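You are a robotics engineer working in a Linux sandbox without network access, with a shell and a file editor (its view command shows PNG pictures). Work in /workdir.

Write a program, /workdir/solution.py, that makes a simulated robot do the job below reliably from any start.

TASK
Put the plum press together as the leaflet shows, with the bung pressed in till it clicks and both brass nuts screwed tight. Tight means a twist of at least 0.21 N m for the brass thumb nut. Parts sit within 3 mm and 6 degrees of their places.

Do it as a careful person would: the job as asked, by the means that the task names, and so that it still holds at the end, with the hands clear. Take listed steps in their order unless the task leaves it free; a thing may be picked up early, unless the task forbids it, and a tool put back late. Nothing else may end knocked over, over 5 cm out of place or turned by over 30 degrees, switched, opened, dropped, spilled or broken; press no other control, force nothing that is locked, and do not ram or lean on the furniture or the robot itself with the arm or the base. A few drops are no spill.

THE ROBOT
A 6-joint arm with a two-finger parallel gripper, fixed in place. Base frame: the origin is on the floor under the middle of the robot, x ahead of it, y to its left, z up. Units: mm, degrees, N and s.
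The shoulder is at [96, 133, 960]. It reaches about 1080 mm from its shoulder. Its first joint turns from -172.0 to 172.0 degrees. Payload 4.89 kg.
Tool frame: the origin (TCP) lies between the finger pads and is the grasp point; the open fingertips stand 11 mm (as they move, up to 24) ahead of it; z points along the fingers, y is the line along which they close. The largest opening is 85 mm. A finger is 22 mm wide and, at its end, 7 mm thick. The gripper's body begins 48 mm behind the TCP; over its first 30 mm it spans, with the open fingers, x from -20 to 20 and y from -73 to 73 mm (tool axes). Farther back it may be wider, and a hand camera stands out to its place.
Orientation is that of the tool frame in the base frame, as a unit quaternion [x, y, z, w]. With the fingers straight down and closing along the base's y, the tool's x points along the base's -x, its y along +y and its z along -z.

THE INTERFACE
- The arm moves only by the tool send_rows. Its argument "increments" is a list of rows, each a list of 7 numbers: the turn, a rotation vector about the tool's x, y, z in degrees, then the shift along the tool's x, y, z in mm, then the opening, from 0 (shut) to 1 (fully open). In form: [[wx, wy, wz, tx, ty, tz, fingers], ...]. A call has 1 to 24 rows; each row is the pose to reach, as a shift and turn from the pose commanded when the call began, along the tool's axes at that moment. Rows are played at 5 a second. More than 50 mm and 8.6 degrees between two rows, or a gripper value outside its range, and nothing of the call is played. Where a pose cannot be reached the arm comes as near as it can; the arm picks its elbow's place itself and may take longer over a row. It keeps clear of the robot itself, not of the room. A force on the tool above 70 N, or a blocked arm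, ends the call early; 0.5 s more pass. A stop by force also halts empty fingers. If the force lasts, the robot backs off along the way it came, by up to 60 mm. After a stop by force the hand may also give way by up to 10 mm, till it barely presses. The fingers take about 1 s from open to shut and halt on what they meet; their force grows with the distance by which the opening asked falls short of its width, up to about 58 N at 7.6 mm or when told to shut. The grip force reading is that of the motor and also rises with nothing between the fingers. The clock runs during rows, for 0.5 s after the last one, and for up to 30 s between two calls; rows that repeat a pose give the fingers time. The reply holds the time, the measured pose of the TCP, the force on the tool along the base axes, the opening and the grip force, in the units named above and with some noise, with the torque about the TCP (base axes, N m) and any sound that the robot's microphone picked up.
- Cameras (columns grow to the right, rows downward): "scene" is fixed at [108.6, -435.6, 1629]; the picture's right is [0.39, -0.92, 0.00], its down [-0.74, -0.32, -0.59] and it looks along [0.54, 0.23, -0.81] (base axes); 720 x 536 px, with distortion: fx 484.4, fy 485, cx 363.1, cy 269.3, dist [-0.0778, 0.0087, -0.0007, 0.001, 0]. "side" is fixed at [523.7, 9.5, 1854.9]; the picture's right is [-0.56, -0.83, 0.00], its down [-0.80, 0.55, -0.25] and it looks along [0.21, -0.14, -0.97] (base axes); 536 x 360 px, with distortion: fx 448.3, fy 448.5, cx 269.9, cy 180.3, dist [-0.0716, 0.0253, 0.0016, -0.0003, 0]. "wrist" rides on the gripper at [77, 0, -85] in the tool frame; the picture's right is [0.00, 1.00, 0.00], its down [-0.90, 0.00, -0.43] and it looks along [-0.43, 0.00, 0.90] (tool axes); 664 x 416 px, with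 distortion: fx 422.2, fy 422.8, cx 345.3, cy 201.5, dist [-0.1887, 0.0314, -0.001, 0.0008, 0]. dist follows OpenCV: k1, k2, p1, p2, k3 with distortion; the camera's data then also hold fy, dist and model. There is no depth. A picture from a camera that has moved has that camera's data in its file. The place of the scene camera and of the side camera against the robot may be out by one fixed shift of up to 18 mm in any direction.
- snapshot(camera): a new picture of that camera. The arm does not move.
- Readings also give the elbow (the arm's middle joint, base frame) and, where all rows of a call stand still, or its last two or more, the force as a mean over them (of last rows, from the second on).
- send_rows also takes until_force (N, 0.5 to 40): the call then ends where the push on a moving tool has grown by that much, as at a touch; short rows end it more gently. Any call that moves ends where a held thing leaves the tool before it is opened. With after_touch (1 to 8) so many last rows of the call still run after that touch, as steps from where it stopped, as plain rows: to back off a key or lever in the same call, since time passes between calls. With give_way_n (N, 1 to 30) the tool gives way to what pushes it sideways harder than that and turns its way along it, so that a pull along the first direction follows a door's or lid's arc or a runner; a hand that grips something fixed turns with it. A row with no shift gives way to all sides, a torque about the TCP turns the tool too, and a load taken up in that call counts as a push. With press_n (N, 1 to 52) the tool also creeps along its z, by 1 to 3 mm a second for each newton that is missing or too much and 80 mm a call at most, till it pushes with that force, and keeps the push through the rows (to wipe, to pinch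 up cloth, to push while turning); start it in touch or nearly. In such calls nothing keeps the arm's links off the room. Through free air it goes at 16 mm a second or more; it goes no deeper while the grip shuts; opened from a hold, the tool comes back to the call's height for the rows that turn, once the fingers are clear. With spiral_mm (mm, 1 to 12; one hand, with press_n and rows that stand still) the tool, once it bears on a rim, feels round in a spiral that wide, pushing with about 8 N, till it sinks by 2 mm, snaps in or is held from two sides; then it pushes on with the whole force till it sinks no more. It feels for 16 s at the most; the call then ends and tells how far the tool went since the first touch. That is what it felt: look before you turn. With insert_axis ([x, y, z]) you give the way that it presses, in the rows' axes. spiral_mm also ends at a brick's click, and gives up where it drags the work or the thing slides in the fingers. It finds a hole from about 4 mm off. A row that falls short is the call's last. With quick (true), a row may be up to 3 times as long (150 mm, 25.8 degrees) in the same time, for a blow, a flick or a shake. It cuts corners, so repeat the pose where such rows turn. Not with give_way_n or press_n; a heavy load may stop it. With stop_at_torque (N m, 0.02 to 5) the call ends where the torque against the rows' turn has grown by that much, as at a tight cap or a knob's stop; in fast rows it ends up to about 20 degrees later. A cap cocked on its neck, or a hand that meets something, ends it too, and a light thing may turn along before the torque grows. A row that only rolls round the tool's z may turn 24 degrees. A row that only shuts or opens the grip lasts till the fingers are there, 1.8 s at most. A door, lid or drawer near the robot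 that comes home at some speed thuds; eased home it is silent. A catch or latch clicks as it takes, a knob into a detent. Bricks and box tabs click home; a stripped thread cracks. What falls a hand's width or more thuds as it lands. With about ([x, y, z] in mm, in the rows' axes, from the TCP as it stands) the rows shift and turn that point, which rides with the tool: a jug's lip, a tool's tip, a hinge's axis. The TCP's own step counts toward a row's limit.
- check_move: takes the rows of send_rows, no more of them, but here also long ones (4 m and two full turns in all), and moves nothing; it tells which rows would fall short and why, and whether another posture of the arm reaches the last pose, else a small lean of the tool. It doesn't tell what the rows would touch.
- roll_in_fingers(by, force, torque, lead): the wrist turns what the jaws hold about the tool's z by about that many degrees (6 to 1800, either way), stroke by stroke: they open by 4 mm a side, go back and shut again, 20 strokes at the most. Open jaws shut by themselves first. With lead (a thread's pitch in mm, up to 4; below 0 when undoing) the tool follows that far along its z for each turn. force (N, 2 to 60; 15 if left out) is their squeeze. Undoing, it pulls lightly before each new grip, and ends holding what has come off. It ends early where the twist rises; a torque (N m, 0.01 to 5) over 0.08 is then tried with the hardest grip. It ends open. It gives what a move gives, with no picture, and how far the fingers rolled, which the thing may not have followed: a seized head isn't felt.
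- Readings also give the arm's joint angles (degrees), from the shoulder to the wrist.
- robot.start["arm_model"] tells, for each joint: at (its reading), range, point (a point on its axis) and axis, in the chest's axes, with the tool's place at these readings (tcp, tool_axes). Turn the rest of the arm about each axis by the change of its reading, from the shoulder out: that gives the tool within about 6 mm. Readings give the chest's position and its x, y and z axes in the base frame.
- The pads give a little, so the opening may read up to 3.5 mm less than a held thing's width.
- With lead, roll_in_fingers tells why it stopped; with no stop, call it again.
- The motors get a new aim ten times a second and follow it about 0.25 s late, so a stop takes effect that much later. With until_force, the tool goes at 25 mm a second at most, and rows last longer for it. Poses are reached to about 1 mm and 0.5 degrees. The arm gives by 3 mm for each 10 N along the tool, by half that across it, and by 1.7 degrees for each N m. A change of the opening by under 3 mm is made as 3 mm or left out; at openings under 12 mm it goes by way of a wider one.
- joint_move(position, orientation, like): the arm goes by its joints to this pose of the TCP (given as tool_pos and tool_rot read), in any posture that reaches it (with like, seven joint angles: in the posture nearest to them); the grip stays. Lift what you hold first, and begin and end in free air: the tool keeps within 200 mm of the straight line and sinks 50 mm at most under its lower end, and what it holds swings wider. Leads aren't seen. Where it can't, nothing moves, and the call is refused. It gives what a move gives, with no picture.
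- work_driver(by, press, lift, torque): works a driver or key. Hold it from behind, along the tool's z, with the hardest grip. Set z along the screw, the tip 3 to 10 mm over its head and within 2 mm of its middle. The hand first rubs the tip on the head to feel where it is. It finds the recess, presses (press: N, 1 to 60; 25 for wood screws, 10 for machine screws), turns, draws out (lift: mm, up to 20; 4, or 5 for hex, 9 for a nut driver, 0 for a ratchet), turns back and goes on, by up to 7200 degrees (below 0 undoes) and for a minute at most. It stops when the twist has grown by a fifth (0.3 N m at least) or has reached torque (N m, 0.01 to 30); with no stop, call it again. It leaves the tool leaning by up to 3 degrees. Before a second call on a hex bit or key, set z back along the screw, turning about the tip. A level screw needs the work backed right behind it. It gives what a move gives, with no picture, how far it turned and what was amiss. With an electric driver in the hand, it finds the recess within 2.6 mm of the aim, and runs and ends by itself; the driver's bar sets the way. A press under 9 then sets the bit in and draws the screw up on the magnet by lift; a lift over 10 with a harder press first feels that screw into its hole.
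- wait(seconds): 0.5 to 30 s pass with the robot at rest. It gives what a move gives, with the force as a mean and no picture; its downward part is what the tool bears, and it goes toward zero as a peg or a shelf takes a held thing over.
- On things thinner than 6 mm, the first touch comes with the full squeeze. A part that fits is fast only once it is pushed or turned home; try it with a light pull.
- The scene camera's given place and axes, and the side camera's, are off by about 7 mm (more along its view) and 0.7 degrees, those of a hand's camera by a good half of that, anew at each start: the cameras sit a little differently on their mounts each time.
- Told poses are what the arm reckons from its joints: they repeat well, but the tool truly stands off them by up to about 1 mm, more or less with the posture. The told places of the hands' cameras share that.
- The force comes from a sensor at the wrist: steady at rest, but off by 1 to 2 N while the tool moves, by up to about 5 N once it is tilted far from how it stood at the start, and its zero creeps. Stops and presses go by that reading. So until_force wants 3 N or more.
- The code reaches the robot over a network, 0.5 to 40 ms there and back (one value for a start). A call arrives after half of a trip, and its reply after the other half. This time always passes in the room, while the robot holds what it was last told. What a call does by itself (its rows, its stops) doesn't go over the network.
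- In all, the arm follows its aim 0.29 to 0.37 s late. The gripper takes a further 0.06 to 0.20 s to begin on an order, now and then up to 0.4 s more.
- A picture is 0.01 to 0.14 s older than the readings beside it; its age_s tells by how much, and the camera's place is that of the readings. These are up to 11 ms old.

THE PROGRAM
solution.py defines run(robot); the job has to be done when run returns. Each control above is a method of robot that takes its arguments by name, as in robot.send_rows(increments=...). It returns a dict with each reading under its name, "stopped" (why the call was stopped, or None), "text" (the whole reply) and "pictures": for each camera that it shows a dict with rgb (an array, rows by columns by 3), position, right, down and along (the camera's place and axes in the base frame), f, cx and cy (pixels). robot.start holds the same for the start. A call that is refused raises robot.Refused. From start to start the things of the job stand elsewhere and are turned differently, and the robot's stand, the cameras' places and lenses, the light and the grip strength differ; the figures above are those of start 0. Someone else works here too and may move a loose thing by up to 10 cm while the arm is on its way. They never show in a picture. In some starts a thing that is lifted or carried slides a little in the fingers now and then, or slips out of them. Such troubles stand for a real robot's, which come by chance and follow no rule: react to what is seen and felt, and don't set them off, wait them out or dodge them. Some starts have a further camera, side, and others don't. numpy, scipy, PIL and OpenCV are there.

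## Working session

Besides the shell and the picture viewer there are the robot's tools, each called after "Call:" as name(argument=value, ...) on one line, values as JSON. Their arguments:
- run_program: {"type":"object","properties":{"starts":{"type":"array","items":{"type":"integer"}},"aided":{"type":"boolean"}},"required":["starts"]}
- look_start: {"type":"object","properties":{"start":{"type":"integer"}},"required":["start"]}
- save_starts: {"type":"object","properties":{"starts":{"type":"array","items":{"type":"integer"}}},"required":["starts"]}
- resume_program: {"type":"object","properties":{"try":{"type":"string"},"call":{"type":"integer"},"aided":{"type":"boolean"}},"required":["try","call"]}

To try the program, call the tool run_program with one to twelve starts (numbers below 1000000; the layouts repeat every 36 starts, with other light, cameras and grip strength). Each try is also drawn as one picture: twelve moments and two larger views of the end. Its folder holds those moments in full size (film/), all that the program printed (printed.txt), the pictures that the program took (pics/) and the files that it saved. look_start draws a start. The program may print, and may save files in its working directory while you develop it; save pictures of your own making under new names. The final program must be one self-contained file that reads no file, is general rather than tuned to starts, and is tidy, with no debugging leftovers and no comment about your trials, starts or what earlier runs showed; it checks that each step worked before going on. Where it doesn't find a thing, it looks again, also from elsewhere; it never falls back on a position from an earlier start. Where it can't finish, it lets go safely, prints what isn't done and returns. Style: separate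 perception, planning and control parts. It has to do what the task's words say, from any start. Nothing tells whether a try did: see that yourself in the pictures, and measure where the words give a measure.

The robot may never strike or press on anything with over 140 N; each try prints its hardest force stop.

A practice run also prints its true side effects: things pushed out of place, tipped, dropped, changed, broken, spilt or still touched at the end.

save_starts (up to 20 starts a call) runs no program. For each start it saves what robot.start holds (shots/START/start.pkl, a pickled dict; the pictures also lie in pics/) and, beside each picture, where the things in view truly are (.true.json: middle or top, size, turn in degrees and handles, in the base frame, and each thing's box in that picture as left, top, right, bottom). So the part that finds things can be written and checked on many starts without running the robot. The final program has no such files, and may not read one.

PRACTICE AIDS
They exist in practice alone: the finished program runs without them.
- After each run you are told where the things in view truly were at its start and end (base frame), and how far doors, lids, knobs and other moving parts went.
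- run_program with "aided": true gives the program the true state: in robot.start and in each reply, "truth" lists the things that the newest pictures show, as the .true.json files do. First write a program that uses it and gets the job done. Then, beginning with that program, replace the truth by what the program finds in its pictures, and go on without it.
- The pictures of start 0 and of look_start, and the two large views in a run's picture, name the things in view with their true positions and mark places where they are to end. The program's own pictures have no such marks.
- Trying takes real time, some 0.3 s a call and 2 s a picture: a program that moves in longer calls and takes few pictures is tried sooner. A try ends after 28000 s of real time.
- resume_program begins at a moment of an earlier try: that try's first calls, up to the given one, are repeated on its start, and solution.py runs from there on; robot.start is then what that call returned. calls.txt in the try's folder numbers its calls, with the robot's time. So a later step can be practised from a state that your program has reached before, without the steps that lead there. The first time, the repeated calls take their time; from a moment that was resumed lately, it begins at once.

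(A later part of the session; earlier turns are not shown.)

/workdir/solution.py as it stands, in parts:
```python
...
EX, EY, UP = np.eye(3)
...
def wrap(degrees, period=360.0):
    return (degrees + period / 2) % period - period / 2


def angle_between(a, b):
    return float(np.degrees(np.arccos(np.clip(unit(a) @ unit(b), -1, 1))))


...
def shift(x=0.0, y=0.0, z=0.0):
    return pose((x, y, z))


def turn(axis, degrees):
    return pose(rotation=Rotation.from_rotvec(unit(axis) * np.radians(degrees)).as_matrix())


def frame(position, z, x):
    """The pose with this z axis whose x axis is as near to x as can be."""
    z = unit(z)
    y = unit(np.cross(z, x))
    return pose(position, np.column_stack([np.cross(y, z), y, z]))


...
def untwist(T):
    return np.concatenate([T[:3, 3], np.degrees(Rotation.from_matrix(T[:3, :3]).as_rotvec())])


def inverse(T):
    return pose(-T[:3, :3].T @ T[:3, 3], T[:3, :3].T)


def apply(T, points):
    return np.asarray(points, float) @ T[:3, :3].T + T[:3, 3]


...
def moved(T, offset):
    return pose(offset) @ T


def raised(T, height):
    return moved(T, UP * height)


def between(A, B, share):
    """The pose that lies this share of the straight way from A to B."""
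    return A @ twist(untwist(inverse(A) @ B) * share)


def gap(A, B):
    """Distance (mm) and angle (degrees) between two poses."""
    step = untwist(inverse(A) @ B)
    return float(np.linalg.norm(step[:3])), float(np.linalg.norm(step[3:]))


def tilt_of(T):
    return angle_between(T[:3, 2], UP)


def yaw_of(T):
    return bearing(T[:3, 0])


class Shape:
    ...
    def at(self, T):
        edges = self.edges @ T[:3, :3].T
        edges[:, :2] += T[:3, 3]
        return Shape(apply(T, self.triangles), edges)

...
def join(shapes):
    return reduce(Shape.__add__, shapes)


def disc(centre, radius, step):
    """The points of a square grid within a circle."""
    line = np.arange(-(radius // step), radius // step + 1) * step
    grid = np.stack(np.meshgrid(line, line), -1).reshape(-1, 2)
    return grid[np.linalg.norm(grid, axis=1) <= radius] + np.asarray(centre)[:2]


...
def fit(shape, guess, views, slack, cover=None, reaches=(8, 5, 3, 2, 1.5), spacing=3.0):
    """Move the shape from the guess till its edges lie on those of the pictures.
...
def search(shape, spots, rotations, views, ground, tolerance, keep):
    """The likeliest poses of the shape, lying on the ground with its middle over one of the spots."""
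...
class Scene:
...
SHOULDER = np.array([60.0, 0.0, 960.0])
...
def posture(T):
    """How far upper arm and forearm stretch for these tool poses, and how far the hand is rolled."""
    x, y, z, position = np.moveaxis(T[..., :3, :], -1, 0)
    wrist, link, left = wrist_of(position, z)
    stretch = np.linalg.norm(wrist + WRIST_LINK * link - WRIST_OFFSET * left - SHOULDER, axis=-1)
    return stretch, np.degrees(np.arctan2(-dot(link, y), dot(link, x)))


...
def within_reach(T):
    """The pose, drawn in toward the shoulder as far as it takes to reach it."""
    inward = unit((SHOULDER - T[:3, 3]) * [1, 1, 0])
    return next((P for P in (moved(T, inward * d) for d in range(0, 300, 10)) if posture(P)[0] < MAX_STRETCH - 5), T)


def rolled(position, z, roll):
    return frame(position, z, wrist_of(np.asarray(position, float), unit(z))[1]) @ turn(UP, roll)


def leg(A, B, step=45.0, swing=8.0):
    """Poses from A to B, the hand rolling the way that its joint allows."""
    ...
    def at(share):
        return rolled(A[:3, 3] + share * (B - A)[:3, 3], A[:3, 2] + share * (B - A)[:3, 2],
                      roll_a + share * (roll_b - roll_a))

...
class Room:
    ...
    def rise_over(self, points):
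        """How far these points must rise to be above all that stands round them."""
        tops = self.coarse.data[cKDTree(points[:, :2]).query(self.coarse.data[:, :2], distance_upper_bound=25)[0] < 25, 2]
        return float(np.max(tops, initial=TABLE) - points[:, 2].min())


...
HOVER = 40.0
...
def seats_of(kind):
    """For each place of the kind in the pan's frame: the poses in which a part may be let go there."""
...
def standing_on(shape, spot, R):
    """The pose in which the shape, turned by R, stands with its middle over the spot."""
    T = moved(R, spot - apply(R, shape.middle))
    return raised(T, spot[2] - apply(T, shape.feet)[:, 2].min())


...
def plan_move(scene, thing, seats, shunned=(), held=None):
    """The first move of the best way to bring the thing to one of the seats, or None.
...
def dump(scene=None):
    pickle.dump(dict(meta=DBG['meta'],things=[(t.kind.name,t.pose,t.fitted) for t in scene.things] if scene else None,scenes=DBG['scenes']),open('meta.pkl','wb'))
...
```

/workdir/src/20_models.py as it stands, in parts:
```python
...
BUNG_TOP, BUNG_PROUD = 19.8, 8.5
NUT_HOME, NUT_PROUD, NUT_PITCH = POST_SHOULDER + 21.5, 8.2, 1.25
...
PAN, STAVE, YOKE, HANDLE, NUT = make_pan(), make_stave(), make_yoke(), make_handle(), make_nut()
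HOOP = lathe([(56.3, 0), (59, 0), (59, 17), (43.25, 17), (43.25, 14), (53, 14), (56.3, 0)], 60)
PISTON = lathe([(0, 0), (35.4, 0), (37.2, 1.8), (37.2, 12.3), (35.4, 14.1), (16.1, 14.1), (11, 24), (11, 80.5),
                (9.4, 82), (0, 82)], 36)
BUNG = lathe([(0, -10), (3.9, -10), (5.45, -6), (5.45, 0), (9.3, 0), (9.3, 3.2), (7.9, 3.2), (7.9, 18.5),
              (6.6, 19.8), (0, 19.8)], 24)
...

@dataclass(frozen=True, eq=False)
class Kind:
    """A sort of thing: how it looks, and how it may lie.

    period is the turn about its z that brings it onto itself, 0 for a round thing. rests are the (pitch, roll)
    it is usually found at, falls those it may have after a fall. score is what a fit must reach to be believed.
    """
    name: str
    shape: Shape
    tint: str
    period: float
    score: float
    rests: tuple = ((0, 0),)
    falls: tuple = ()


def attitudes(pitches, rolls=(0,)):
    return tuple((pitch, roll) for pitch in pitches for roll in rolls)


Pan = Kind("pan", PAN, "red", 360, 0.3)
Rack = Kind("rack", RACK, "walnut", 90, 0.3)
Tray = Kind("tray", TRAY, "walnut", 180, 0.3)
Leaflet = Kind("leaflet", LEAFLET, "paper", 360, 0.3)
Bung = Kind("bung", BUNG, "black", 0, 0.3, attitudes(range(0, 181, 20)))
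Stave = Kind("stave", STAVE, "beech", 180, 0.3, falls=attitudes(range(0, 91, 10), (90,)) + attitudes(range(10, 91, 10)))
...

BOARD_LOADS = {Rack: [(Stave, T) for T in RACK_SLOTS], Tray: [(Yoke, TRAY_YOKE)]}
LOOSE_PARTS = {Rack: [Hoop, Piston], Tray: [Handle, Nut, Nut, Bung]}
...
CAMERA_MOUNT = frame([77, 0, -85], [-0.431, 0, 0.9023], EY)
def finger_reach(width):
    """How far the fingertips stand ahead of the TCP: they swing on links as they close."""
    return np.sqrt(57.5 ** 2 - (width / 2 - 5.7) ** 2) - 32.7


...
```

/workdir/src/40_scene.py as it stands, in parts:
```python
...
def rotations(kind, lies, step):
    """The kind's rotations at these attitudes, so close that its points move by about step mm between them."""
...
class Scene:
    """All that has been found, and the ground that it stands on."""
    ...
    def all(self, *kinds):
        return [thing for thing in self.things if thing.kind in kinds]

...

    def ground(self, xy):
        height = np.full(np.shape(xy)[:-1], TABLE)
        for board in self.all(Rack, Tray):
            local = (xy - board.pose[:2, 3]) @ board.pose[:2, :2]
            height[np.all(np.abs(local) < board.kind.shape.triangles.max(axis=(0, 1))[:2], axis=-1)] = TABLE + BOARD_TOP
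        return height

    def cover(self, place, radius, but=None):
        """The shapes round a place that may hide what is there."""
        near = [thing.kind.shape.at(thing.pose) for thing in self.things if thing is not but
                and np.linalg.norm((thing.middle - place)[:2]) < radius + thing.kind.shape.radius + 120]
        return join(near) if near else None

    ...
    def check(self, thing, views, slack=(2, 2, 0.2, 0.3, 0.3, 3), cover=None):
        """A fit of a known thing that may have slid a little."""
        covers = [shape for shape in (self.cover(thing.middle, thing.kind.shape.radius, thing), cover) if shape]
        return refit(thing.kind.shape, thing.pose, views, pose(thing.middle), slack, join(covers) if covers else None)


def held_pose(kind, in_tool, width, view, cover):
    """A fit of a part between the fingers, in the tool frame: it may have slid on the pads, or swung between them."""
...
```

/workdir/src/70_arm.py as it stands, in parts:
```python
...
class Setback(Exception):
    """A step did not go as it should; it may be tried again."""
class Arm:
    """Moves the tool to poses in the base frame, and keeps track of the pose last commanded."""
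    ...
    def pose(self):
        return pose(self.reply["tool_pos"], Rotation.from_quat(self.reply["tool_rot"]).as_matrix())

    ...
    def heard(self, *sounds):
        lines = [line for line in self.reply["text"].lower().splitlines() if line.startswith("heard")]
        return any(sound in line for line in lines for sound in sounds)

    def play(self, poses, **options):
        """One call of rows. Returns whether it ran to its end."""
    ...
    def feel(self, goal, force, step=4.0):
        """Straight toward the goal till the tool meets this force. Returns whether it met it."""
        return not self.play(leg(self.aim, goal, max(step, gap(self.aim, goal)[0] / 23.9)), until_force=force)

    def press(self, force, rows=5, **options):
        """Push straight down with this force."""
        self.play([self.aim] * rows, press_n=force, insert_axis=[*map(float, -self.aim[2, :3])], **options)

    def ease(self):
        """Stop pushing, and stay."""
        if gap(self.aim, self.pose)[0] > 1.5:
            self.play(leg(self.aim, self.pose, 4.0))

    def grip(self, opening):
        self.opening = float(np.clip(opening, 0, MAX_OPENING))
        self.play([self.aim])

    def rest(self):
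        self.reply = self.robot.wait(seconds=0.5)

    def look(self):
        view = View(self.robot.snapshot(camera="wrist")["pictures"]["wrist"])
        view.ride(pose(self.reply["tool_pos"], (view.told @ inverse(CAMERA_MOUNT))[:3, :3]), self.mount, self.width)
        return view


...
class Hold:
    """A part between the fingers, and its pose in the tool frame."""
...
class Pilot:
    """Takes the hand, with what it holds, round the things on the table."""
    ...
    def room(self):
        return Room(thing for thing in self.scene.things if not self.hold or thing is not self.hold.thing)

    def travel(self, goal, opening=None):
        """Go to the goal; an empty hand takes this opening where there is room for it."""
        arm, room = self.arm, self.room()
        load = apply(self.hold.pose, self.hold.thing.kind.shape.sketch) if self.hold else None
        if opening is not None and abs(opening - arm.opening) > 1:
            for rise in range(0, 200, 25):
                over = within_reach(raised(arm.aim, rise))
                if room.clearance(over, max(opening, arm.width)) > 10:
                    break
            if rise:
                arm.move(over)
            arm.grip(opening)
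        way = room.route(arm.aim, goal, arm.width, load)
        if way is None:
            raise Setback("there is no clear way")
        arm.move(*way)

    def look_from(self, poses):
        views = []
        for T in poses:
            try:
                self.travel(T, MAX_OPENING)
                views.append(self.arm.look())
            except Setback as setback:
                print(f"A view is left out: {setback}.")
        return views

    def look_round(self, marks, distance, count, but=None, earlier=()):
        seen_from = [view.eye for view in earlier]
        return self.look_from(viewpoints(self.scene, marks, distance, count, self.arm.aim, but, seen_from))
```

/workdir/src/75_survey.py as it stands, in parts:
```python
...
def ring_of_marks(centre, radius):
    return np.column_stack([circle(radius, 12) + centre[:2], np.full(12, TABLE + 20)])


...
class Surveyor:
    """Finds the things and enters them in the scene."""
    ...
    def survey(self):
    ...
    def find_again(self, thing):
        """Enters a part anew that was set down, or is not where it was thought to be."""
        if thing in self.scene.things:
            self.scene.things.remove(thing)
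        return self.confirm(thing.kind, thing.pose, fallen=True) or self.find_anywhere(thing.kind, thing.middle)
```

```bash
cd /workdir && cat > src/80_work.py <<'EOF'
# ======================================================================
# Control: taking parts up and setting them down
# ======================================================================

TOUCH = 6.0


class Porter:
    """Takes a part, carries it and lowers it to its target, checking by sight and touch as it goes."""

    def __init__(self, surveyor):
        self.surveyor, self.pilot, self.arm, self.scene = surveyor, surveyor.pilot, surveyor.arm, surveyor.scene

    def take(self, thing, move):
        arm, away = self.arm, HOVER * move.taking.away
        self.pilot.travel(moved(thing.pose @ move.grasp, away), move.taking.opening)
        found = self.scene.check(thing, [arm.look()])
        if found.count > 40:
            if found.score < thing.kind.score or np.linalg.norm(apply(found.pose, thing.kind.shape.middle) - thing.middle) > 3:
                raise Setback(f"the {thing.kind.name} is not where it was")
            thing.pose = found.pose
        goal = thing.pose @ move.grasp
        arm.move(moved(goal, away))
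        if not arm.feel(goal, TOUCH) or gap(arm.pose, goal)[0] < 1.5:
            off = untwist(inverse(arm.pose) @ goal)
            arm.grip(0)
            if -3.5 < arm.width - move.width < 2:
                self.pilot.hold = Hold(thing, shift(off[0], 0, off[2]) @ inverse(move.grasp), arm.width)
                arm.move(raised(goal, HOVER), step=12)
                return
            arm.grip(move.taking.opening)
        arm.move(moved(goal, away))
        raise Setback(f"the fingers missed the {thing.kind.name}")

    def study(self, move):
        """Looks how the part sits in the fingers and where the pan stands. Returns the tool's pose at the target."""
        hold, pan, view = self.pilot.hold, self.scene.pan, self.arm.look()
        kind, before = hold.thing.kind, pan.pose
        found = held_pose(kind, hold.pose, self.arm.width, view, self.scene.cover(view.tool[:3, 3], 0, hold.thing))
        if found.score > 0.6 * kind.score:
            hold.pose = found.pose
        hold.thing.pose = view.tool @ hold.pose
        if move.seat is not None:
            self.surveyor.follow_pan(view)
            move.target = pan.pose @ inverse(before) @ move.target
        distance, angle = gap(inverse(hold.pose), move.grasp)
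        if distance > 3 or angle > 5 or gap(pan.pose, before)[0] > 5:
            raise Setback(f"the {kind.name} has slid in the fingers, or the pan has moved")
        return move.target @ inverse(hold.pose)

    def height_over(self, target):
        hold = self.pilot.hold
        return float(apply(self.arm.pose @ hold.pose, hold.thing.kind.shape.middle)[2] - apply(target, hold.thing.kind.shape.middle)[2])

    def bring(self, move):
        """Carries the part over its target and lowers it till it bears there."""
        arm, hold = self.arm, self.pilot.hold
        kind = hold.thing.kind
        high = max(HOVER, self.pilot.room().rise_over(apply(move.target, kind.shape.sketch)) + 15)
        low = 8 + (0 if move.seat is None and kind not in (Stave, Yoke) else kind.depth)
        goal = move.target @ inverse(hold.pose)
        self.pilot.travel(within_reach(raised(goal, high)))
        goal = self.study(move)
        try:
            for spiral in (0, 3, 5):
                arm.move(raised(goal, self.height_over(move.target)))
                if arm.feel(raised(goal, low), TOUCH, 5.0):
                    break
                goal = self.study(move)
                arm.move(raised(goal, low))
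                arm.feel(raised(goal, -3), TOUCH)
                if spiral and self.height_over(move.target) > kind.proud:
                    arm.press(10, rows=3, spiral_mm=spiral)
                    arm.feel(raised(arm.aim, -self.height_over(move.target) - 3), TOUCH)
                self.pilot.check_hold()
                if self.height_over(move.target) < kind.proud:
                    return
                arm.move(raised(arm.aim, low - self.height_over(move.target)), step=12)
            raise Setback(f"the {kind.name} does not go down to its place")
        except Setback:
            self.pilot.rise(raised(goal, high)[2, 3] - arm.aim[2, 3])
            raise

    def let_go(self, move):
        arm, hold = self.arm, self.pilot.hold
        arm.ease()
        hold.thing.pose, self.pilot.hold = move.outcome if move.seat is None else move.target, None
        arm.grip(move.leaving.opening)
        arm.move(moved(arm.aim, HOVER * move.leaving.away), step=12)


# ======================================================================
# Control: the steps of the leaflet
# ======================================================================

STEPS = (Bung, Stave, Hoop, Piston, Yoke, Nut, Handle)
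ATTEMPTS = 10
NUT_GRIP, NUT_CLEAR, NUT_TWIST = 24.0, 38.0, 0.45
STROKE = (-150.0, 135.0)


class Builder:
    """Puts the press together."""

    def __init__(self, porter):
        self.porter, self.surveyor, self.pilot, self.arm, self.scene = porter, porter.surveyor, porter.pilot, porter.arm, porter.scene
        self.tightened = 0

    def assemble(self):
        for kind in STEPS:
            places = seats_of(kind)
            while places:
                loose = [thing for thing in self.scene.all(kind) if not thing.fitted]
                thing = max(loose, key=lambda thing: np.linalg.norm(thing.middle - SHOULDER))
                thing, place = self.install(thing, places)
                places.pop(place)
                thing.fitted = True
                if kind is Nut:
                    self.screw_down(thing)

    def install(self, thing, places):
        """Brings the part to one of the places. Returns the part as last seen and the number of the place."""
        shunned, lost = [], False
        for _ in range(ATTEMPTS):
            try:
                if lost:
                    thing, lost = self.surveyor.find_again(thing), False
                hold, seats = self.pilot.hold, [self.scene.pan.pose @ T for place in places for T in place]
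                move = plan_move(self.scene, thing, seats, shunned, hold and (inverse(hold.pose), hold.width))
                if move is None:
                    raise Setback(f"there is no way to move the {thing.kind.name}")
                if not hold:
                    shunned.append(thing.pose @ move.grasp)
                    self.porter.take(thing, move)
                self.porter.bring(move)
                if thing.kind is Bung and move.seat is not None:
                    self.press_bung(move)
                self.porter.let_go(move)
                if move.seat is not None and self.surveyor.is_seated(thing):
                    return thing, move.seat // len(places[0])
            except Setback as setback:
                print(f"Setback: {setback}.")
                self.pilot.note_loss()
            lost = not self.pilot.hold
        raise Setback(f"the {thing.kind.name} could not be put in its place")

    def press_bung(self, move):
        """Presses the held bung harder and harder till it clicks."""
        for force in (10, 20, 28, 34, 40, 46, 52):
            self.arm.press(force)
            if self.arm.heard("snap", "click"):
                return
            if force == 20 and self.porter.height_over(move.target) > BUNG_PROUD - 1.5:
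                break
        self.pilot.rise(HOVER)
        raise Setback("the bung did not click")

    def screw_down(self, nut):
        """Turns the nut stroke by stroke, following its thread, till it is tight."""
        arm = self.arm
        home = self.scene.pan.pose[2, 3] + NUT_HOME

        def hand(height, roll):
            return rolled([*nut.pose[:2, 3], home + height - 2.5 + finger_reach(28)], -UP, roll)

        height = NUT_PROUD
        self.pilot.travel(raised(hand(height, STROKE[0]), HOVER), NUT_CLEAR)
        if arm.feel(hand(height, STROKE[0]), TOUCH):
            raise Setback("the fingers do not get round the nut")
        for _ in range(14):
            zero = arm.twist
            arm.grip(NUT_GRIP)
            rolls = np.linspace(*STROKE, 37 if height < 2.6 else 14)
            poses = [hand(max(height - NUT_PITCH * (roll - STROKE[0]) / 360, -0.5), roll) for roll in rolls[1:]]
            met = not all(arm.play(poses[first:first + 18], stop_at_torque=0.15) for first in range(0, len(poses), 18))
            tight = met and self.tighten(zero)
            roll = posture(arm.aim)[1]
            height = max(height - NUT_PITCH * (roll - STROKE[0]) / 360, -0.5)
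            arm.grip(NUT_CLEAR)
            if tight:
                arm.move(raised(arm.aim, HOVER))
                nut.pose = raised(nut.pose, home - nut.pose[2, 3])
                if self.surveyor.is_seated(nut):
                    self.tightened += 1
                    return
                break
            arm.play([hand(height, back) for back in np.linspace(roll, STROKE[0], 14)[1:]])
        raise Setback("a nut could not be tightened")

    def tighten(self, zero):
        """Turns on in small steps with the hardest grip. Returns whether the twist rose to that of a tight nut."""
        arm = self.arm
        arm.grip(0)
        for _ in range(14):
            arm.play([arm.aim @ turn(UP, 2)] * 2)
            if arm.twist - zero > NUT_TWIST:
                arm.rest()
                if arm.twist - zero > NUT_TWIST - 0.08:
                    arm.play([arm.aim @ turn(UP, -1)])
                    return True
        return False
EOF
cat > src/90_main.py <<'EOF'


def run(robot):
    scene = Scene()
    surveyor = Surveyor(Pilot(Arm(robot), scene))
    builder = Builder(Porter(surveyor))
    try:
        surveyor.survey()
        builder.assemble()
    except Setback as setback:
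        print(f"Stopped: {setback}.")
    surveyor.pilot.rise(120)
EOF
python - <<'EOF'
import re
def sub(f,a,b,n=1):
    s=open(f).read(); assert a in s,(f,a); open(f,'w').write(s.replace(a,b,n))
f='src/20_models.py'
sub(f,'''    it is usually found at, falls those it may have after a fall. score is what a fit must reach to be believed.
''','''    it is usually found at, falls those it may have after a fall. score is what a fit must reach to be believed.
    depth is how far it sinks into its place, proud how far above that it may come to bear.
''')
sub(f,'''    falls: tuple = ()
''','''    falls: tuple = ()
    depth: float = 0.0
    proud: float = 2.5
''')
s=open(f).read()
a=s.index('Bung = Kind'); b=s.index('BOARD_LOADS')
s=s[:a]+'''Bung = Kind("bung", BUNG, "black", 0, 0.25, attitudes(range(0, 181, 20)), depth=9, proud=11)
Stave = Kind("stave", STAVE, "beech", 180, 0.25,
             falls=attitudes(range(0, 91, 10), (90,)) + attitudes(range(10, 91, 10)), depth=14)
Hoop = Kind("hoop", HOOP, "steel", 0, 0.25, attitudes((0, 8, 15)), attitudes((22, 30, 40, 165, 180)), depth=14)
Piston = Kind("piston", PISTON, "beech", 0, 0.25, attitudes((0, 9, 18, 27)), attitudes((36, 45, 90, 100, 110)), depth=88)
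Yoke = Kind("yoke", YOKE, "red", 180, 0.25, falls=attitudes((-14, 0, 14), range(0, 121, 20)), depth=29)
Handle = Kind("handle", HANDLE, "black", 180, 0.25, attitudes((0, 8), (0, 90)), attitudes((15, 25), (0, 90)), depth=16)
Nut = Kind("nut", NUT, "brass", 0, 0.3, attitudes(range(0, 181, 22)), depth=8)

'''+s[b:]
s=s.replace('"red", 360, 0.3','"red", 360, 0.22').replace('"walnut", 90, 0.3','"walnut", 90, 0.22').replace('"walnut", 180, 0.3','"walnut", 180, 0.22').replace('"paper", 360, 0.3','"paper", 360, 0.22').replace('\n\n\n\n@dataclass','\n\n\n@dataclass')
open(f,'w').write(s)
f='src/40_scene.py'
sub(f,'''    def ground(self, xy):''','''    def assembly(self):
        """The pan with what is fitted to it, in the pan's frame."""
        parts = [thing.kind.shape.at(inverse(self.pan.pose) @ thing.pose) for thing in self.things if thing.fitted]
        return join([PAN] + parts)

    def move_pan(self, T):
        motion = T @ inverse(self.pan.pose)
        for thing in self.things:
            if thing.fitted or thing.kind is Pan:
                thing.pose = motion @ thing.pose

    def check_pan(self, views, guess, reaches=(9, 6, 4, 2.5)):
        others = [thing.kind.shape.at(thing.pose) for thing in self.things if not thing.fitted and thing.kind is not Pan
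                  and np.linalg.norm(thing.middle - self.pan.middle) < 300]
        return fit(self.assembly(), guess, views, (3, 3, 0, 0, 0, 2), join(others) if others else None, reaches, 4.0)

    def ground(self, xy):''')
f='src/70_arm.py'
sub(f,'''        return not self.play(leg(self.aim, goal, max(step, gap(self.aim, goal)[0] / 23.9)), until_force=force)
''','''        return not self.play(leg(self.aim, goal, max(step, gap(self.aim, goal)[0] / 23.9)), until_force=force)
''')
sub(f,'''        if opening is not None and abs(opening - arm.opening) > 1:''','''        if not self.hold and opening is not None and abs(opening - arm.opening) > 1:''')
sub(f,'''    def look_from(self, poses):''','''    def rise(self, height):
        if height > 1:
            self.arm.move(within_reach(raised(self.arm.aim, height)), step=20)

    def has_lost(self):
        return self.hold is not None and self.arm.width < self.hold.width - 4

    def check_hold(self):
        if self.has_lost():
            raise Setback(f"the {self.hold.thing.kind.name} has slipped out")

    def note_loss(self):
        """If the part has slipped out, it is taken to lie under the hand."""
        if self.has_lost():
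            thing, T = self.hold.thing, self.arm.pose @ self.hold.pose
            middle = apply(T, thing.kind.shape.middle)
            if np.linalg.norm((middle - thing.middle)[:2]) > 8:
                thing.pose = standing_on(thing.kind.shape, np.append(middle[:2], self.scene.ground(middle[:2])), T)
            self.hold = None

    def look_from(self, poses):''')
f='src/75_survey.py'
s=open(f).read()
s+='''
    def follow_pan(self, view):
        """Makes sure from a view that the pan stands where it did, and finds it anew if not."""
        scene, pan = self.scene, self.scene.pan
        found = scene.check_pan([view], pan.pose)
        distance, angle = gap(found.pose, pan.pose)
        if found.score > Pan.score and distance < 2 and angle < 1.5:
            scene.move_pan(between(pan.pose, found.pose, 0.5))
        elif found.count > 100:
            self.find_pan_again()

    def find_pan_again(self):
        scene, pan = self.scene, self.scene.pan
        views = self.pilot.look_round(ring_of_marks(pan.middle, 110), 420, 3, pan)
        found = scene.check_pan(views, pan.pose)
        if found.score < 1.4 * Pan.score and views:
            starts = search(scene.assembly(), disc(pan.middle, 130, 6), rotations(Pan, Pan.rests, 8), views,
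                            lambda xy: np.full(np.shape(xy)[:-1], pan.pose[2, 3]), 4, 8)
            found = max([found] + [scene.check_pan(views, T, (12, 9, 6, 4, 2.5, 1.5)) for T in starts],
                        key=lambda found: found.merit)
        if found.score < Pan.score:
            raise Setback("the pan is not to be seen")
        scene.move_pan(found.pose)

    def is_seated(self, thing):
        """Whether the part is seen in the pose entered for it, from here or else from other sides."""
        views = [self.arm.look()]
        for _ in range(2):
            found = self.scene.check(thing, views, (1, 1, 1, 1.5, 1.5, 1.5))
            distance, angle = gap(found.pose @ pose(thing.kind.shape.middle), thing.pose @ pose(thing.kind.shape.middle))
            if found.count > 60 and found.score > thing.kind.score and distance < 2.2 and angle < 4.5:
                return True
            if len(views) == 1:
                views = self.pilot.look_round(thing.marks, 170 + 1.6 * thing.kind.shape.radius, 3, thing)
        return False
'''
open(f,'w').write(s)
EOF
cat > dbg.py <<'EOF'

import pickle, time, traceback, builtins
np.set_printoptions(precision=1,suppress=True,linewidth=200)
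DBG=dict(meta=[],arm=None,scenes=[],scene=None,calls=0,pilot=None)
LOG=open('log.txt','w')
def now(): return '%6.1f #%d'%(DBG['arm'].reply['t'],DBG['calls']) if DBG['arm'] else ''
def log(*a): builtins.print(now(),*a,file=LOG,flush=True)
def print(*a): log('PRINT',*a); builtins.print(now(),*a)
def desc(f): return '(%.2f n%d %s y%.0f t%.0f)'%(f.score,f.count,' '.join('%.1f'%x for x in f.pose[:3,3]),yaw_of(f.pose),tilt_of(f.pose)) if f.pose is not None else 'none'
def wrapm(owner,name,after,before=None):
    old=getattr(owner,name) if not isinstance(owner,dict) else owner[name]
    def new(*a,**k):
        if before: before(*a,**k)
        t0=time.process_time(); r=old(*a,**k)
        if after: after(r,time.process_time()-t0,*a,**k)
        return r
    if isinstance(owner,dict): owner[name]=new
    else: setattr(owner,name,new)
G=globals()
class Counting:
    def __init__(s,robot): s._r=robot
    def __getattr__(s,n):
        f=getattr(s._r,n)
        if n not in ('send_rows','snapshot','wait','roll_in_fingers','joint_move','check_move'): return f
        def g(*a,**k):
            DBG['calls']+=1; r=f(*a,**k)
            x=[l for l in r['text'].split('\n') if l.lower().startswith(('heard','the tool went')) ]
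            if r.get('stopped') and 'as much as was asked' not in r['stopped'] or x: log('   !',str(r.get('stopped'))[:110],x)
            return r
        return g
wrapm(Arm,'__init__',lambda r,dt,s,robot:(DBG.update(arm=s),setattr(s,'robot',Counting(robot))))
wrapm(Pilot,'__init__',lambda r,dt,s,arm,scene:DBG.update(pilot=s,scene=scene))
def snap_scene(): return [(t.kind.name,t.pose.copy(),t.fitted) for t in DBG['scene'].things]
def _look(v,dt,s):
    h=DBG['pilot'].hold
    v.index=DBG['calls']; DBG['meta'].append(dict(call=DBG['calls'],tool=v.tool,width=s.width,mount=s.mount,t=s.reply['t'],told=v.told,things=snap_scene(),hold=h and (DBG['scene'].things.index(h.thing),h.pose,h.width)))
wrapm(Arm,'look',_look)
def idx(views): return ','.join(str(getattr(v,'index','f')) for v in views)
def _cand(r,dt,s,kind,views,*a,**k):
    out=r[:1]
    for f in r[1:]:
        if len(out)<3 and all(gap(f.pose,g.pose)[0]>8 or angle_between(f.pose[:3,2],g.pose[:3,2])>15 for g in out): out.append(f)
    log('cand',kind.name,'v',idx(views),*map(desc,out),'%.1fs'%dt)
wrapm(Scene,'candidates',_cand)
wrapm(Scene,'loaded_board',lambda r,dt,s,kind,views:log('board',kind.name,desc(r)))
wrapm(Scene,'check',lambda r,dt,s,t,views,*a,**k:log('check',t.kind.name,'v',idx(views[-3:]),'%.2f n%d'%(r.score,r.count),untwist(pose(-t.middle)@r.pose@inverse(t.pose)@pose(t.middle))))
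wrapm(Scene,'check_pan',lambda r,dt,s,views,*a,**k:log('  pan v',idx(views[-3:]),'%.2f n%d'%(r.score,r.count),(r.pose-s.pan.pose)[:2,3],'%.1f'%wrap(yaw_of(r.pose)-yaw_of(s.pan.pose))))
wrapm(G,'calibrate',lambda r,dt,*a:log('calib',desc(r[0]),untwist(inverse(CAMERA_MOUNT)@r[1])))
def _held(r,dt,kind,in_tool,width,view,*a):
    P=shift(z=finger_reach(width)-8); log('  held',kind.name,'v',view.index,'%.2f n%d'%(r.score,r.count),untwist(inverse(P)@r.pose@inverse(in_tool)@P),'w%.1f'%width)
wrapm(G,'held_pose',_held)
def lean(T): return round(angle_between(T[:3,2],-UP))
def _plan(m,dt,scene,t,*a,**k):
    if m is None: return log('PLAN',t.kind.name,'none %.0fs'%dt)
    A,B=t.pose@m.grasp,m.target@m.grasp
    log('PLAN',t.kind.name,np.round(t.middle),'t%.0f'%tilt_of(t.pose),'seat',m.seat,'w%.0f'%m.width,'lean %d/%d'%(lean(A),lean(B)),'acc %.1f/%.1f'%(m.taking.cost,m.leaving.cost),'%.0fs'%dt)
wrapm(G,'plan_move',_plan)
def _feel(r,dt,s,goal,*a,**k):
    if r: log('  touch',(s.pose-goal)[:3,3],'F',s.force)
wrapm(Arm,'feel',_feel)
wrapm(Arm,'press',lambda r,dt,s,force,*a,**k:log('  press',force,k or '',s.pose[:3,3],'F',s.force,'w',s.width))
wrapm(Arm,'grip',lambda r,dt,s,o:o==0 and log('  grip w',s.width,'F',s.force))
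wrapm(Builder,'tighten',lambda r,dt,s,zero:log('  tighten',r,'z %.1f'%s.arm.pose[2,3],'zero',zero,'Q',DBG.pop('Q',None)),lambda s,zero:DBG.update(Q=[]))
wrapm(Arm,'play',lambda r,dt,s,*a,**k:'Q' in DBG and DBG['Q'].append(s.twist))
_run=run
def run(robot):
    try: _run(robot)
    except Exception: log(traceback.format_exc()); builtins.print(traceback.format_exc()[-600:])
    finally: pickle.dump(dict(meta=DBG['meta'],things=snap_scene()),open('meta.pkl','wb'))
    builtins.print('END',now(),'CPU %.0f'%time.process_time(),'fitted',sum(t.fitted for t in DBG['scene'].things))
EOF
cat > mk.sh <<'EOF'
#!/bin/bash
# ./mk.sh [extra.py]: debug build; ./mk.sh final: clean build
cd /workdir
join() { python - "$@" <<'PY'
import sys
print("\n\n\n".join(open(f).read().strip("\n") for f in sys.argv[1:]))
PY
}
if [ "$1" = final ]; then join src/*.py > solution.py; else join src/*.py dbg.py "$@" > solution.py; fi
python -m pyflakes solution.py 2>/dev/null | head; python -c "import ast;ast.parse(open('solution.py').read())"
EOF
./mk.sh; wc -l solution.py; python -c "import solution"; rm -f log.txt
```

```text
1940 solution.py
```

Call:
run_program(starts=[0,2,3,4])

```text
start 0: the program did not end by itself; ended at 151 s after 52 calls; force stops 0; side effects: none; picture: runs/016_start0/film.png
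truly, at the start (base frame, mm): plum press pan middle [694.0, -183.0, 823.0], turned -130.0 degrees; press stave middle [812.0, 33.0, 786.0], turned -130.0 degrees; press stave middle [776.0, -9.0, 786.0], turned -130.0 degrees; press stave middle [850.0, 1.0, 786.0], turned -130.0 degrees; press stave middle [814.0, -42.0, 786.0], turned -130.0 degrees; press stave middle [888.0, -32.0, 786.0], turned -130.0 degrees; press stave middle [853.0, -74.0, 786.0], turned -130.0 degrees; press stave middle [926.0, -64.0, 786.0], turned -130.0 degrees; press stave middle [891.0, -106.0, 786.0], turned -130.0 degrees; press stave middle [965.0, -96.0, 786.0], turned -130.0 degrees; press stave middle [929.0, -138.0, 786.0], turned -130.0 degrees; press hoop middle [1055.0, 18.0, 763.0], turned -148.0 degrees; press piston middle [922.0, 134.0, 797.0], turned -47.0 degrees; press yoke middle [544.0, -431.0, 812.0], turned -135.0 degrees; press handle middle [528.0, -375.0, 764.0], turned 44.0 degrees; brass thumb nut middle [457.0, -279.0, 764.0], turned 130.0 degrees
truly, at the end (base frame, mm): plum press pan middle [694.0, -183.0, 823.0], turned -130.0 degrees; press stave middle [812.0, 33.0, 786.0], turned -130.0 degrees; press stave middle [776.0, -9.0, 786.0], turned -130.0 degrees; press stave middle [850.0, 1.0, 786.0], turned -130.0 degrees; press stave middle [814.0, -42.0, 786.0], turned -130.0 degrees; press stave middle [888.0, -32.0, 786.0], turned -130.0 degrees; press stave middle [853.0, -74.0, 786.0], turned -130.0 degrees; press stave middle [926.0, -64.0, 786.0], turned -130.0 degrees; press stave middle [891.0, -106.0, 786.0], turned -130.0 degrees; press stave middle [965.0, -96.0, 786.0], turned -130.0 degrees; press stave middle [929.0, -138.0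, 786.0], turned -130.0 degrees; press hoop middle [1055.0, 18.0, 763.0], turned -148.0 degrees; press piston middle [922.0, 134.0, 797.0], turned -47.0 degrees; press yoke middle [544.0, -431.0, 812.0], turned -135.0 degrees; press handle middle [528.0, -375.0, 764.0], turned 44.0 degrees; brass thumb nut middle [457.0, -279.0, 764.0], turned 130.0 degrees

start 2: the program ran to its end; ended at 707 s after 359 calls; force stops 0; side effects: press yoke is still touched; picture: runs/016_start2/film.png
truly, at the start (base frame, mm): plum press pan middle [717.0, -204.0, 823.0], turned -141.0 degrees; press stave middle [785.0, 78.0, 786.0], turned -135.0 degrees; press stave middle [746.0, 39.0, 786.0], turned -135.0 degrees; press stave middle [820.0, 42.0, 786.0], turned -135.0 degrees; press stave middle [781.0, 4.0, 786.0], turned -135.0 degrees; press stave middle [856.0, 7.0, 786.0], turned -135.0 degrees; press stave middle [817.0, -32.0, 786.0], turned -135.0 degrees; press stave middle [891.0, -28.0, 786.0], turned -135.0 degrees; press stave middle [852.0, -67.0, 786.0], turned -135.0 degrees; press stave middle [926.0, -64.0, 786.0], turned -135.0 degrees; press stave middle [887.0, -103.0, 786.0], turned -135.0 degrees; press hoop middle [1069.0, 38.0, 758.0], turned -143.0 degrees; press piston middle [880.0, 207.0, 797.0], turned -59.0 degrees; press yoke middle [509.0, -396.0, 812.0], turned -135.0 degrees; press handle middle [459.0, -359.0, 764.0], turned 49.0 degrees; brass thumb nut middle [411.0, -264.0, 764.0], turned -160.0 degrees
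truly, at the end (base frame, mm): plum press pan middle [717.0, -204.0, 823.0], turned -141.0 degrees; press stave middle [757.0, -254.0, 800.0], turned -142.0 degrees; press stave middle [773.0, -230.0, 800.0], turned 75.0 degrees; press stave middle [684.0, -235.0, 800.0], turned 110.0 degrees; press stave middle [683.0, -205.0, 800.0], turned 75.0 degrees; press stave middle [754.0, -179.0, 800.0], turned 147.0 degrees; press stave middle [698.0, -181.0, 800.0], turned -142.0 degrees; press stave middle [730.0, -265.0, 800.0], turned -178.0 degrees; press stave middle [772.0, -201.0, 800.0], turned 110.0 degrees; press stave middle [726.0, -171.0, 800.0], turned -178.0 degrees; press stave middle [703.0, -257.0, 800.0], turned 147.0 degrees; press hoop middle [728.0, -219.0, 837.0], turned 179.0 degrees; press piston middle [728.0, -219.0, 799.0], turned -95.0 degrees; press yoke middle [807.0, -48.0, 1062.0], turned 150.0 degrees; press handle middle [459.0, -359.0, 764.0], turned 49.0 degrees; brass thumb nut middle [411.0, -264.0, 764.0], turned -160.0 degrees
 686.9 #350 Setback: the yoke does not go down to its place.
 694.8 #358 Setback: the pan is not to be seen.
 694.8 #358 Setback: there is no way to move the yoke.
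 694.8 #358 Setback: there is no way to move the yoke.
 694.8 #358 Setback: there is no way to move the yoke.
 694.8 #358 Setback: there is no way to move the yoke.
 694.8 #358 Setback: there is no way to move the yoke.
 694.8 #358 Setback: there is no way to move the yoke.
 694.8 #358 Setback: there is no way to move the yoke.
 694.8 #358 Setback: there is no way to move the yoke.
 694.8 #358 Stopped: the yoke could not be put in its place.
END  707.4 #359 CPU 176 fitted 13

start 3: the program ran to its end; ended at 401 s after 145 calls; force stops 0; side effects: none; picture: runs/016_start3/film.png
truly, at the start (base frame, mm): plum press pan middle [710.0, -290.0, 823.0], turned -151.0 degrees; press stave middle [785.0, 7.0, 786.0], turned -135.0 degrees; press stave middle [746.0, -32.0, 786.0], turned -135.0 degrees; press stave middle [820.0, -28.0, 786.0], turned -135.0 degrees; press stave middle [781.0, -67.0, 786.0], turned -135.0 degrees; press stave middle [856.0, -64.0, 786.0], turned -135.0 degrees; press stave middle [817.0, -103.0, 786.0], turned -135.0 degrees; press stave middle [891.0, -99.0, 786.0], turned -135.0 degrees; press stave middle [852.0, -138.0, 786.0], turned -135.0 degrees; press stave middle [926.0, -134.0, 786.0], turned -135.0 degrees; press stave middle [887.0, -173.0, 786.0], turned -135.0 degrees; press hoop middle [1022.0, 7.0, 764.0], turned -100.0 degrees; press piston middle [885.0, 147.0, 797.0], turned -150.0 degrees; press yoke middle [509.0, -467.0, 812.0], turned -135.0 degrees; press handle middle [472.0, -424.0, 764.0], turned -119.0 degrees; brass thumb nut middle [526.0, -225.0, 748.0], turned -107.0 degrees
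truly, at the end (base frame, mm): plum press pan middle [710.0, -290.0, 823.0], turned -151.0 degrees; press stave middle [785.0, 7.0, 786.0], turned -135.0 degrees; press stave middle [746.0, -32.0, 786.0], turned -135.0 degrees; press stave middle [820.0, -28.0, 786.0], turned -135.0 degrees; press stave middle [781.0, -67.0, 786.0], turned -135.0 degrees; press stave middle [856.0, -64.0, 786.0], turned -135.0 degrees; press stave middle [817.0, -103.0, 786.0], turned -135.0 degrees; press stave middle [891.0, -99.0, 786.0], turned -135.0 degrees; press stave middle [852.0, -138.0, 786.0], turned -135.0 degrees; press stave middle [926.0, -134.0, 786.0], turned -135.0 degrees; press stave middle [887.0, -173.0, 786.0], turned -135.0 degrees; press hoop middle [1022.0, 7.0, 764.0], turned -100.0 degrees; press piston middle [885.0, 147.0, 797.0], turned -150.0 degrees; press yoke middle [509.0, -467.0, 812.0], turned -135.0 degrees; press handle middle [472.0, -424.0, 764.0], turned -119.0 degrees; brass thumb nut middle [526.0, -225.0, 748.0], turned -107.0 degrees
 398.1 #144 Stopped: a bung is not to be seen.
END  401.4 #145 CPU 174 fitted 0

start 4: the program ran to its end; ended at 449 s after 204 calls; force stops 0; side effects: press bung is still touched; picture: runs/016_start4/film.png
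truly, at the start (base frame, mm): plum press pan middle [722.0, -125.0, 823.0], turned 142.0 degrees; press stave middle [803.0, 108.0, 786.0], turned -132.0 degrees; press stave middle [766.0, 68.0, 786.0], turned -132.0 degrees; press stave middle [840.0, 74.0, 786.0], turned -132.0 degrees; press stave middle [803.0, 34.0, 786.0], turned -132.0 degrees; press stave middle [877.0, 41.0, 786.0], turned -132.0 degrees; press stave middle [840.0, 0.0, 786.0], turned -132.0 degrees; press stave middle [914.0, 7.0, 786.0], turned -132.0 degrees; press stave middle [877.0, -34.0, 786.0], turned -132.0 degrees; press stave middle [951.0, -27.0, 786.0], turned -132.0 degrees; press stave middle [914.0, -67.0, 786.0], turned -132.0 degrees; press hoop middle [994.0, 72.0, 764.0], turned -132.0 degrees; press piston middle [879.0, 207.0, 797.0], turned 108.0 degrees; press yoke middle [544.0, -361.0, 812.0], turned -135.0 degrees; press handle middle [491.0, -308.0, 764.0], turned -135.0 degrees; brass thumb nut middle [499.0, -169.0, 764.0], turned -39.0 degrees
truly, at the end (base frame, mm): plum press pan middle [722.0, -125.0, 823.0], turned 142.0 degrees; press stave middle [803.0, 108.0, 786.0], turned -132.0 degrees; press stave middle [766.0, 68.0, 786.0], turned -132.0 degrees; press stave middle [840.0, 74.0, 786.0], turned -132.0 degrees; press stave middle [803.0, 34.0, 786.0], turned -132.0 degrees; press stave middle [877.0, 41.0, 786.0], turned -132.0 degrees; press stave middle [840.0, 0.0, 786.0], turned -132.0 degrees; press stave middle [914.0, 7.0, 786.0], turned -132.0 degrees; press stave middle [877.0, -34.0, 786.0], turned -132.0 degrees; press stave middle [951.0, -27.0, 786.0], turned -132.0 degrees; press stave middle [914.0, -67.0, 786.0], turned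 -132.0 degrees; press hoop middle [994.0, 72.0, 764.0], turned -132.0 degrees; press piston middle [879.0, 207.0, 797.0], turned 108.0 degrees; press yoke middle [544.0, -361.0, 812.0], turned -135.0 degrees; press handle middle [491.0, -308.0, 764.0], turned -135.0 degrees; brass thumb nut middle [499.0, -169.0, 764.0], turned -39.0 degrees
 273.3 #93 Setback: the fingers missed the bung.
 309.1 #108 Setback: the fingers missed the bung.
 349.8 #129 Setback: the bung has slid in the fingers, or the pan has moved.
 388.6 #148 Setback: the bung did not click.
 400.2 #159 Setback: the bung did not click.
 412.0 #170 Setback: the bung did not click.
 423.8 #181 Setback: the bung did not click.
 435.6 #192 Setback: the bung did not click.
 447.1 #203 Setback: the bung did not click.
 447.1 #203 Stopped: the bung could not be put in its place.
END  448.9 #204 CPU 172 fitted 0
```

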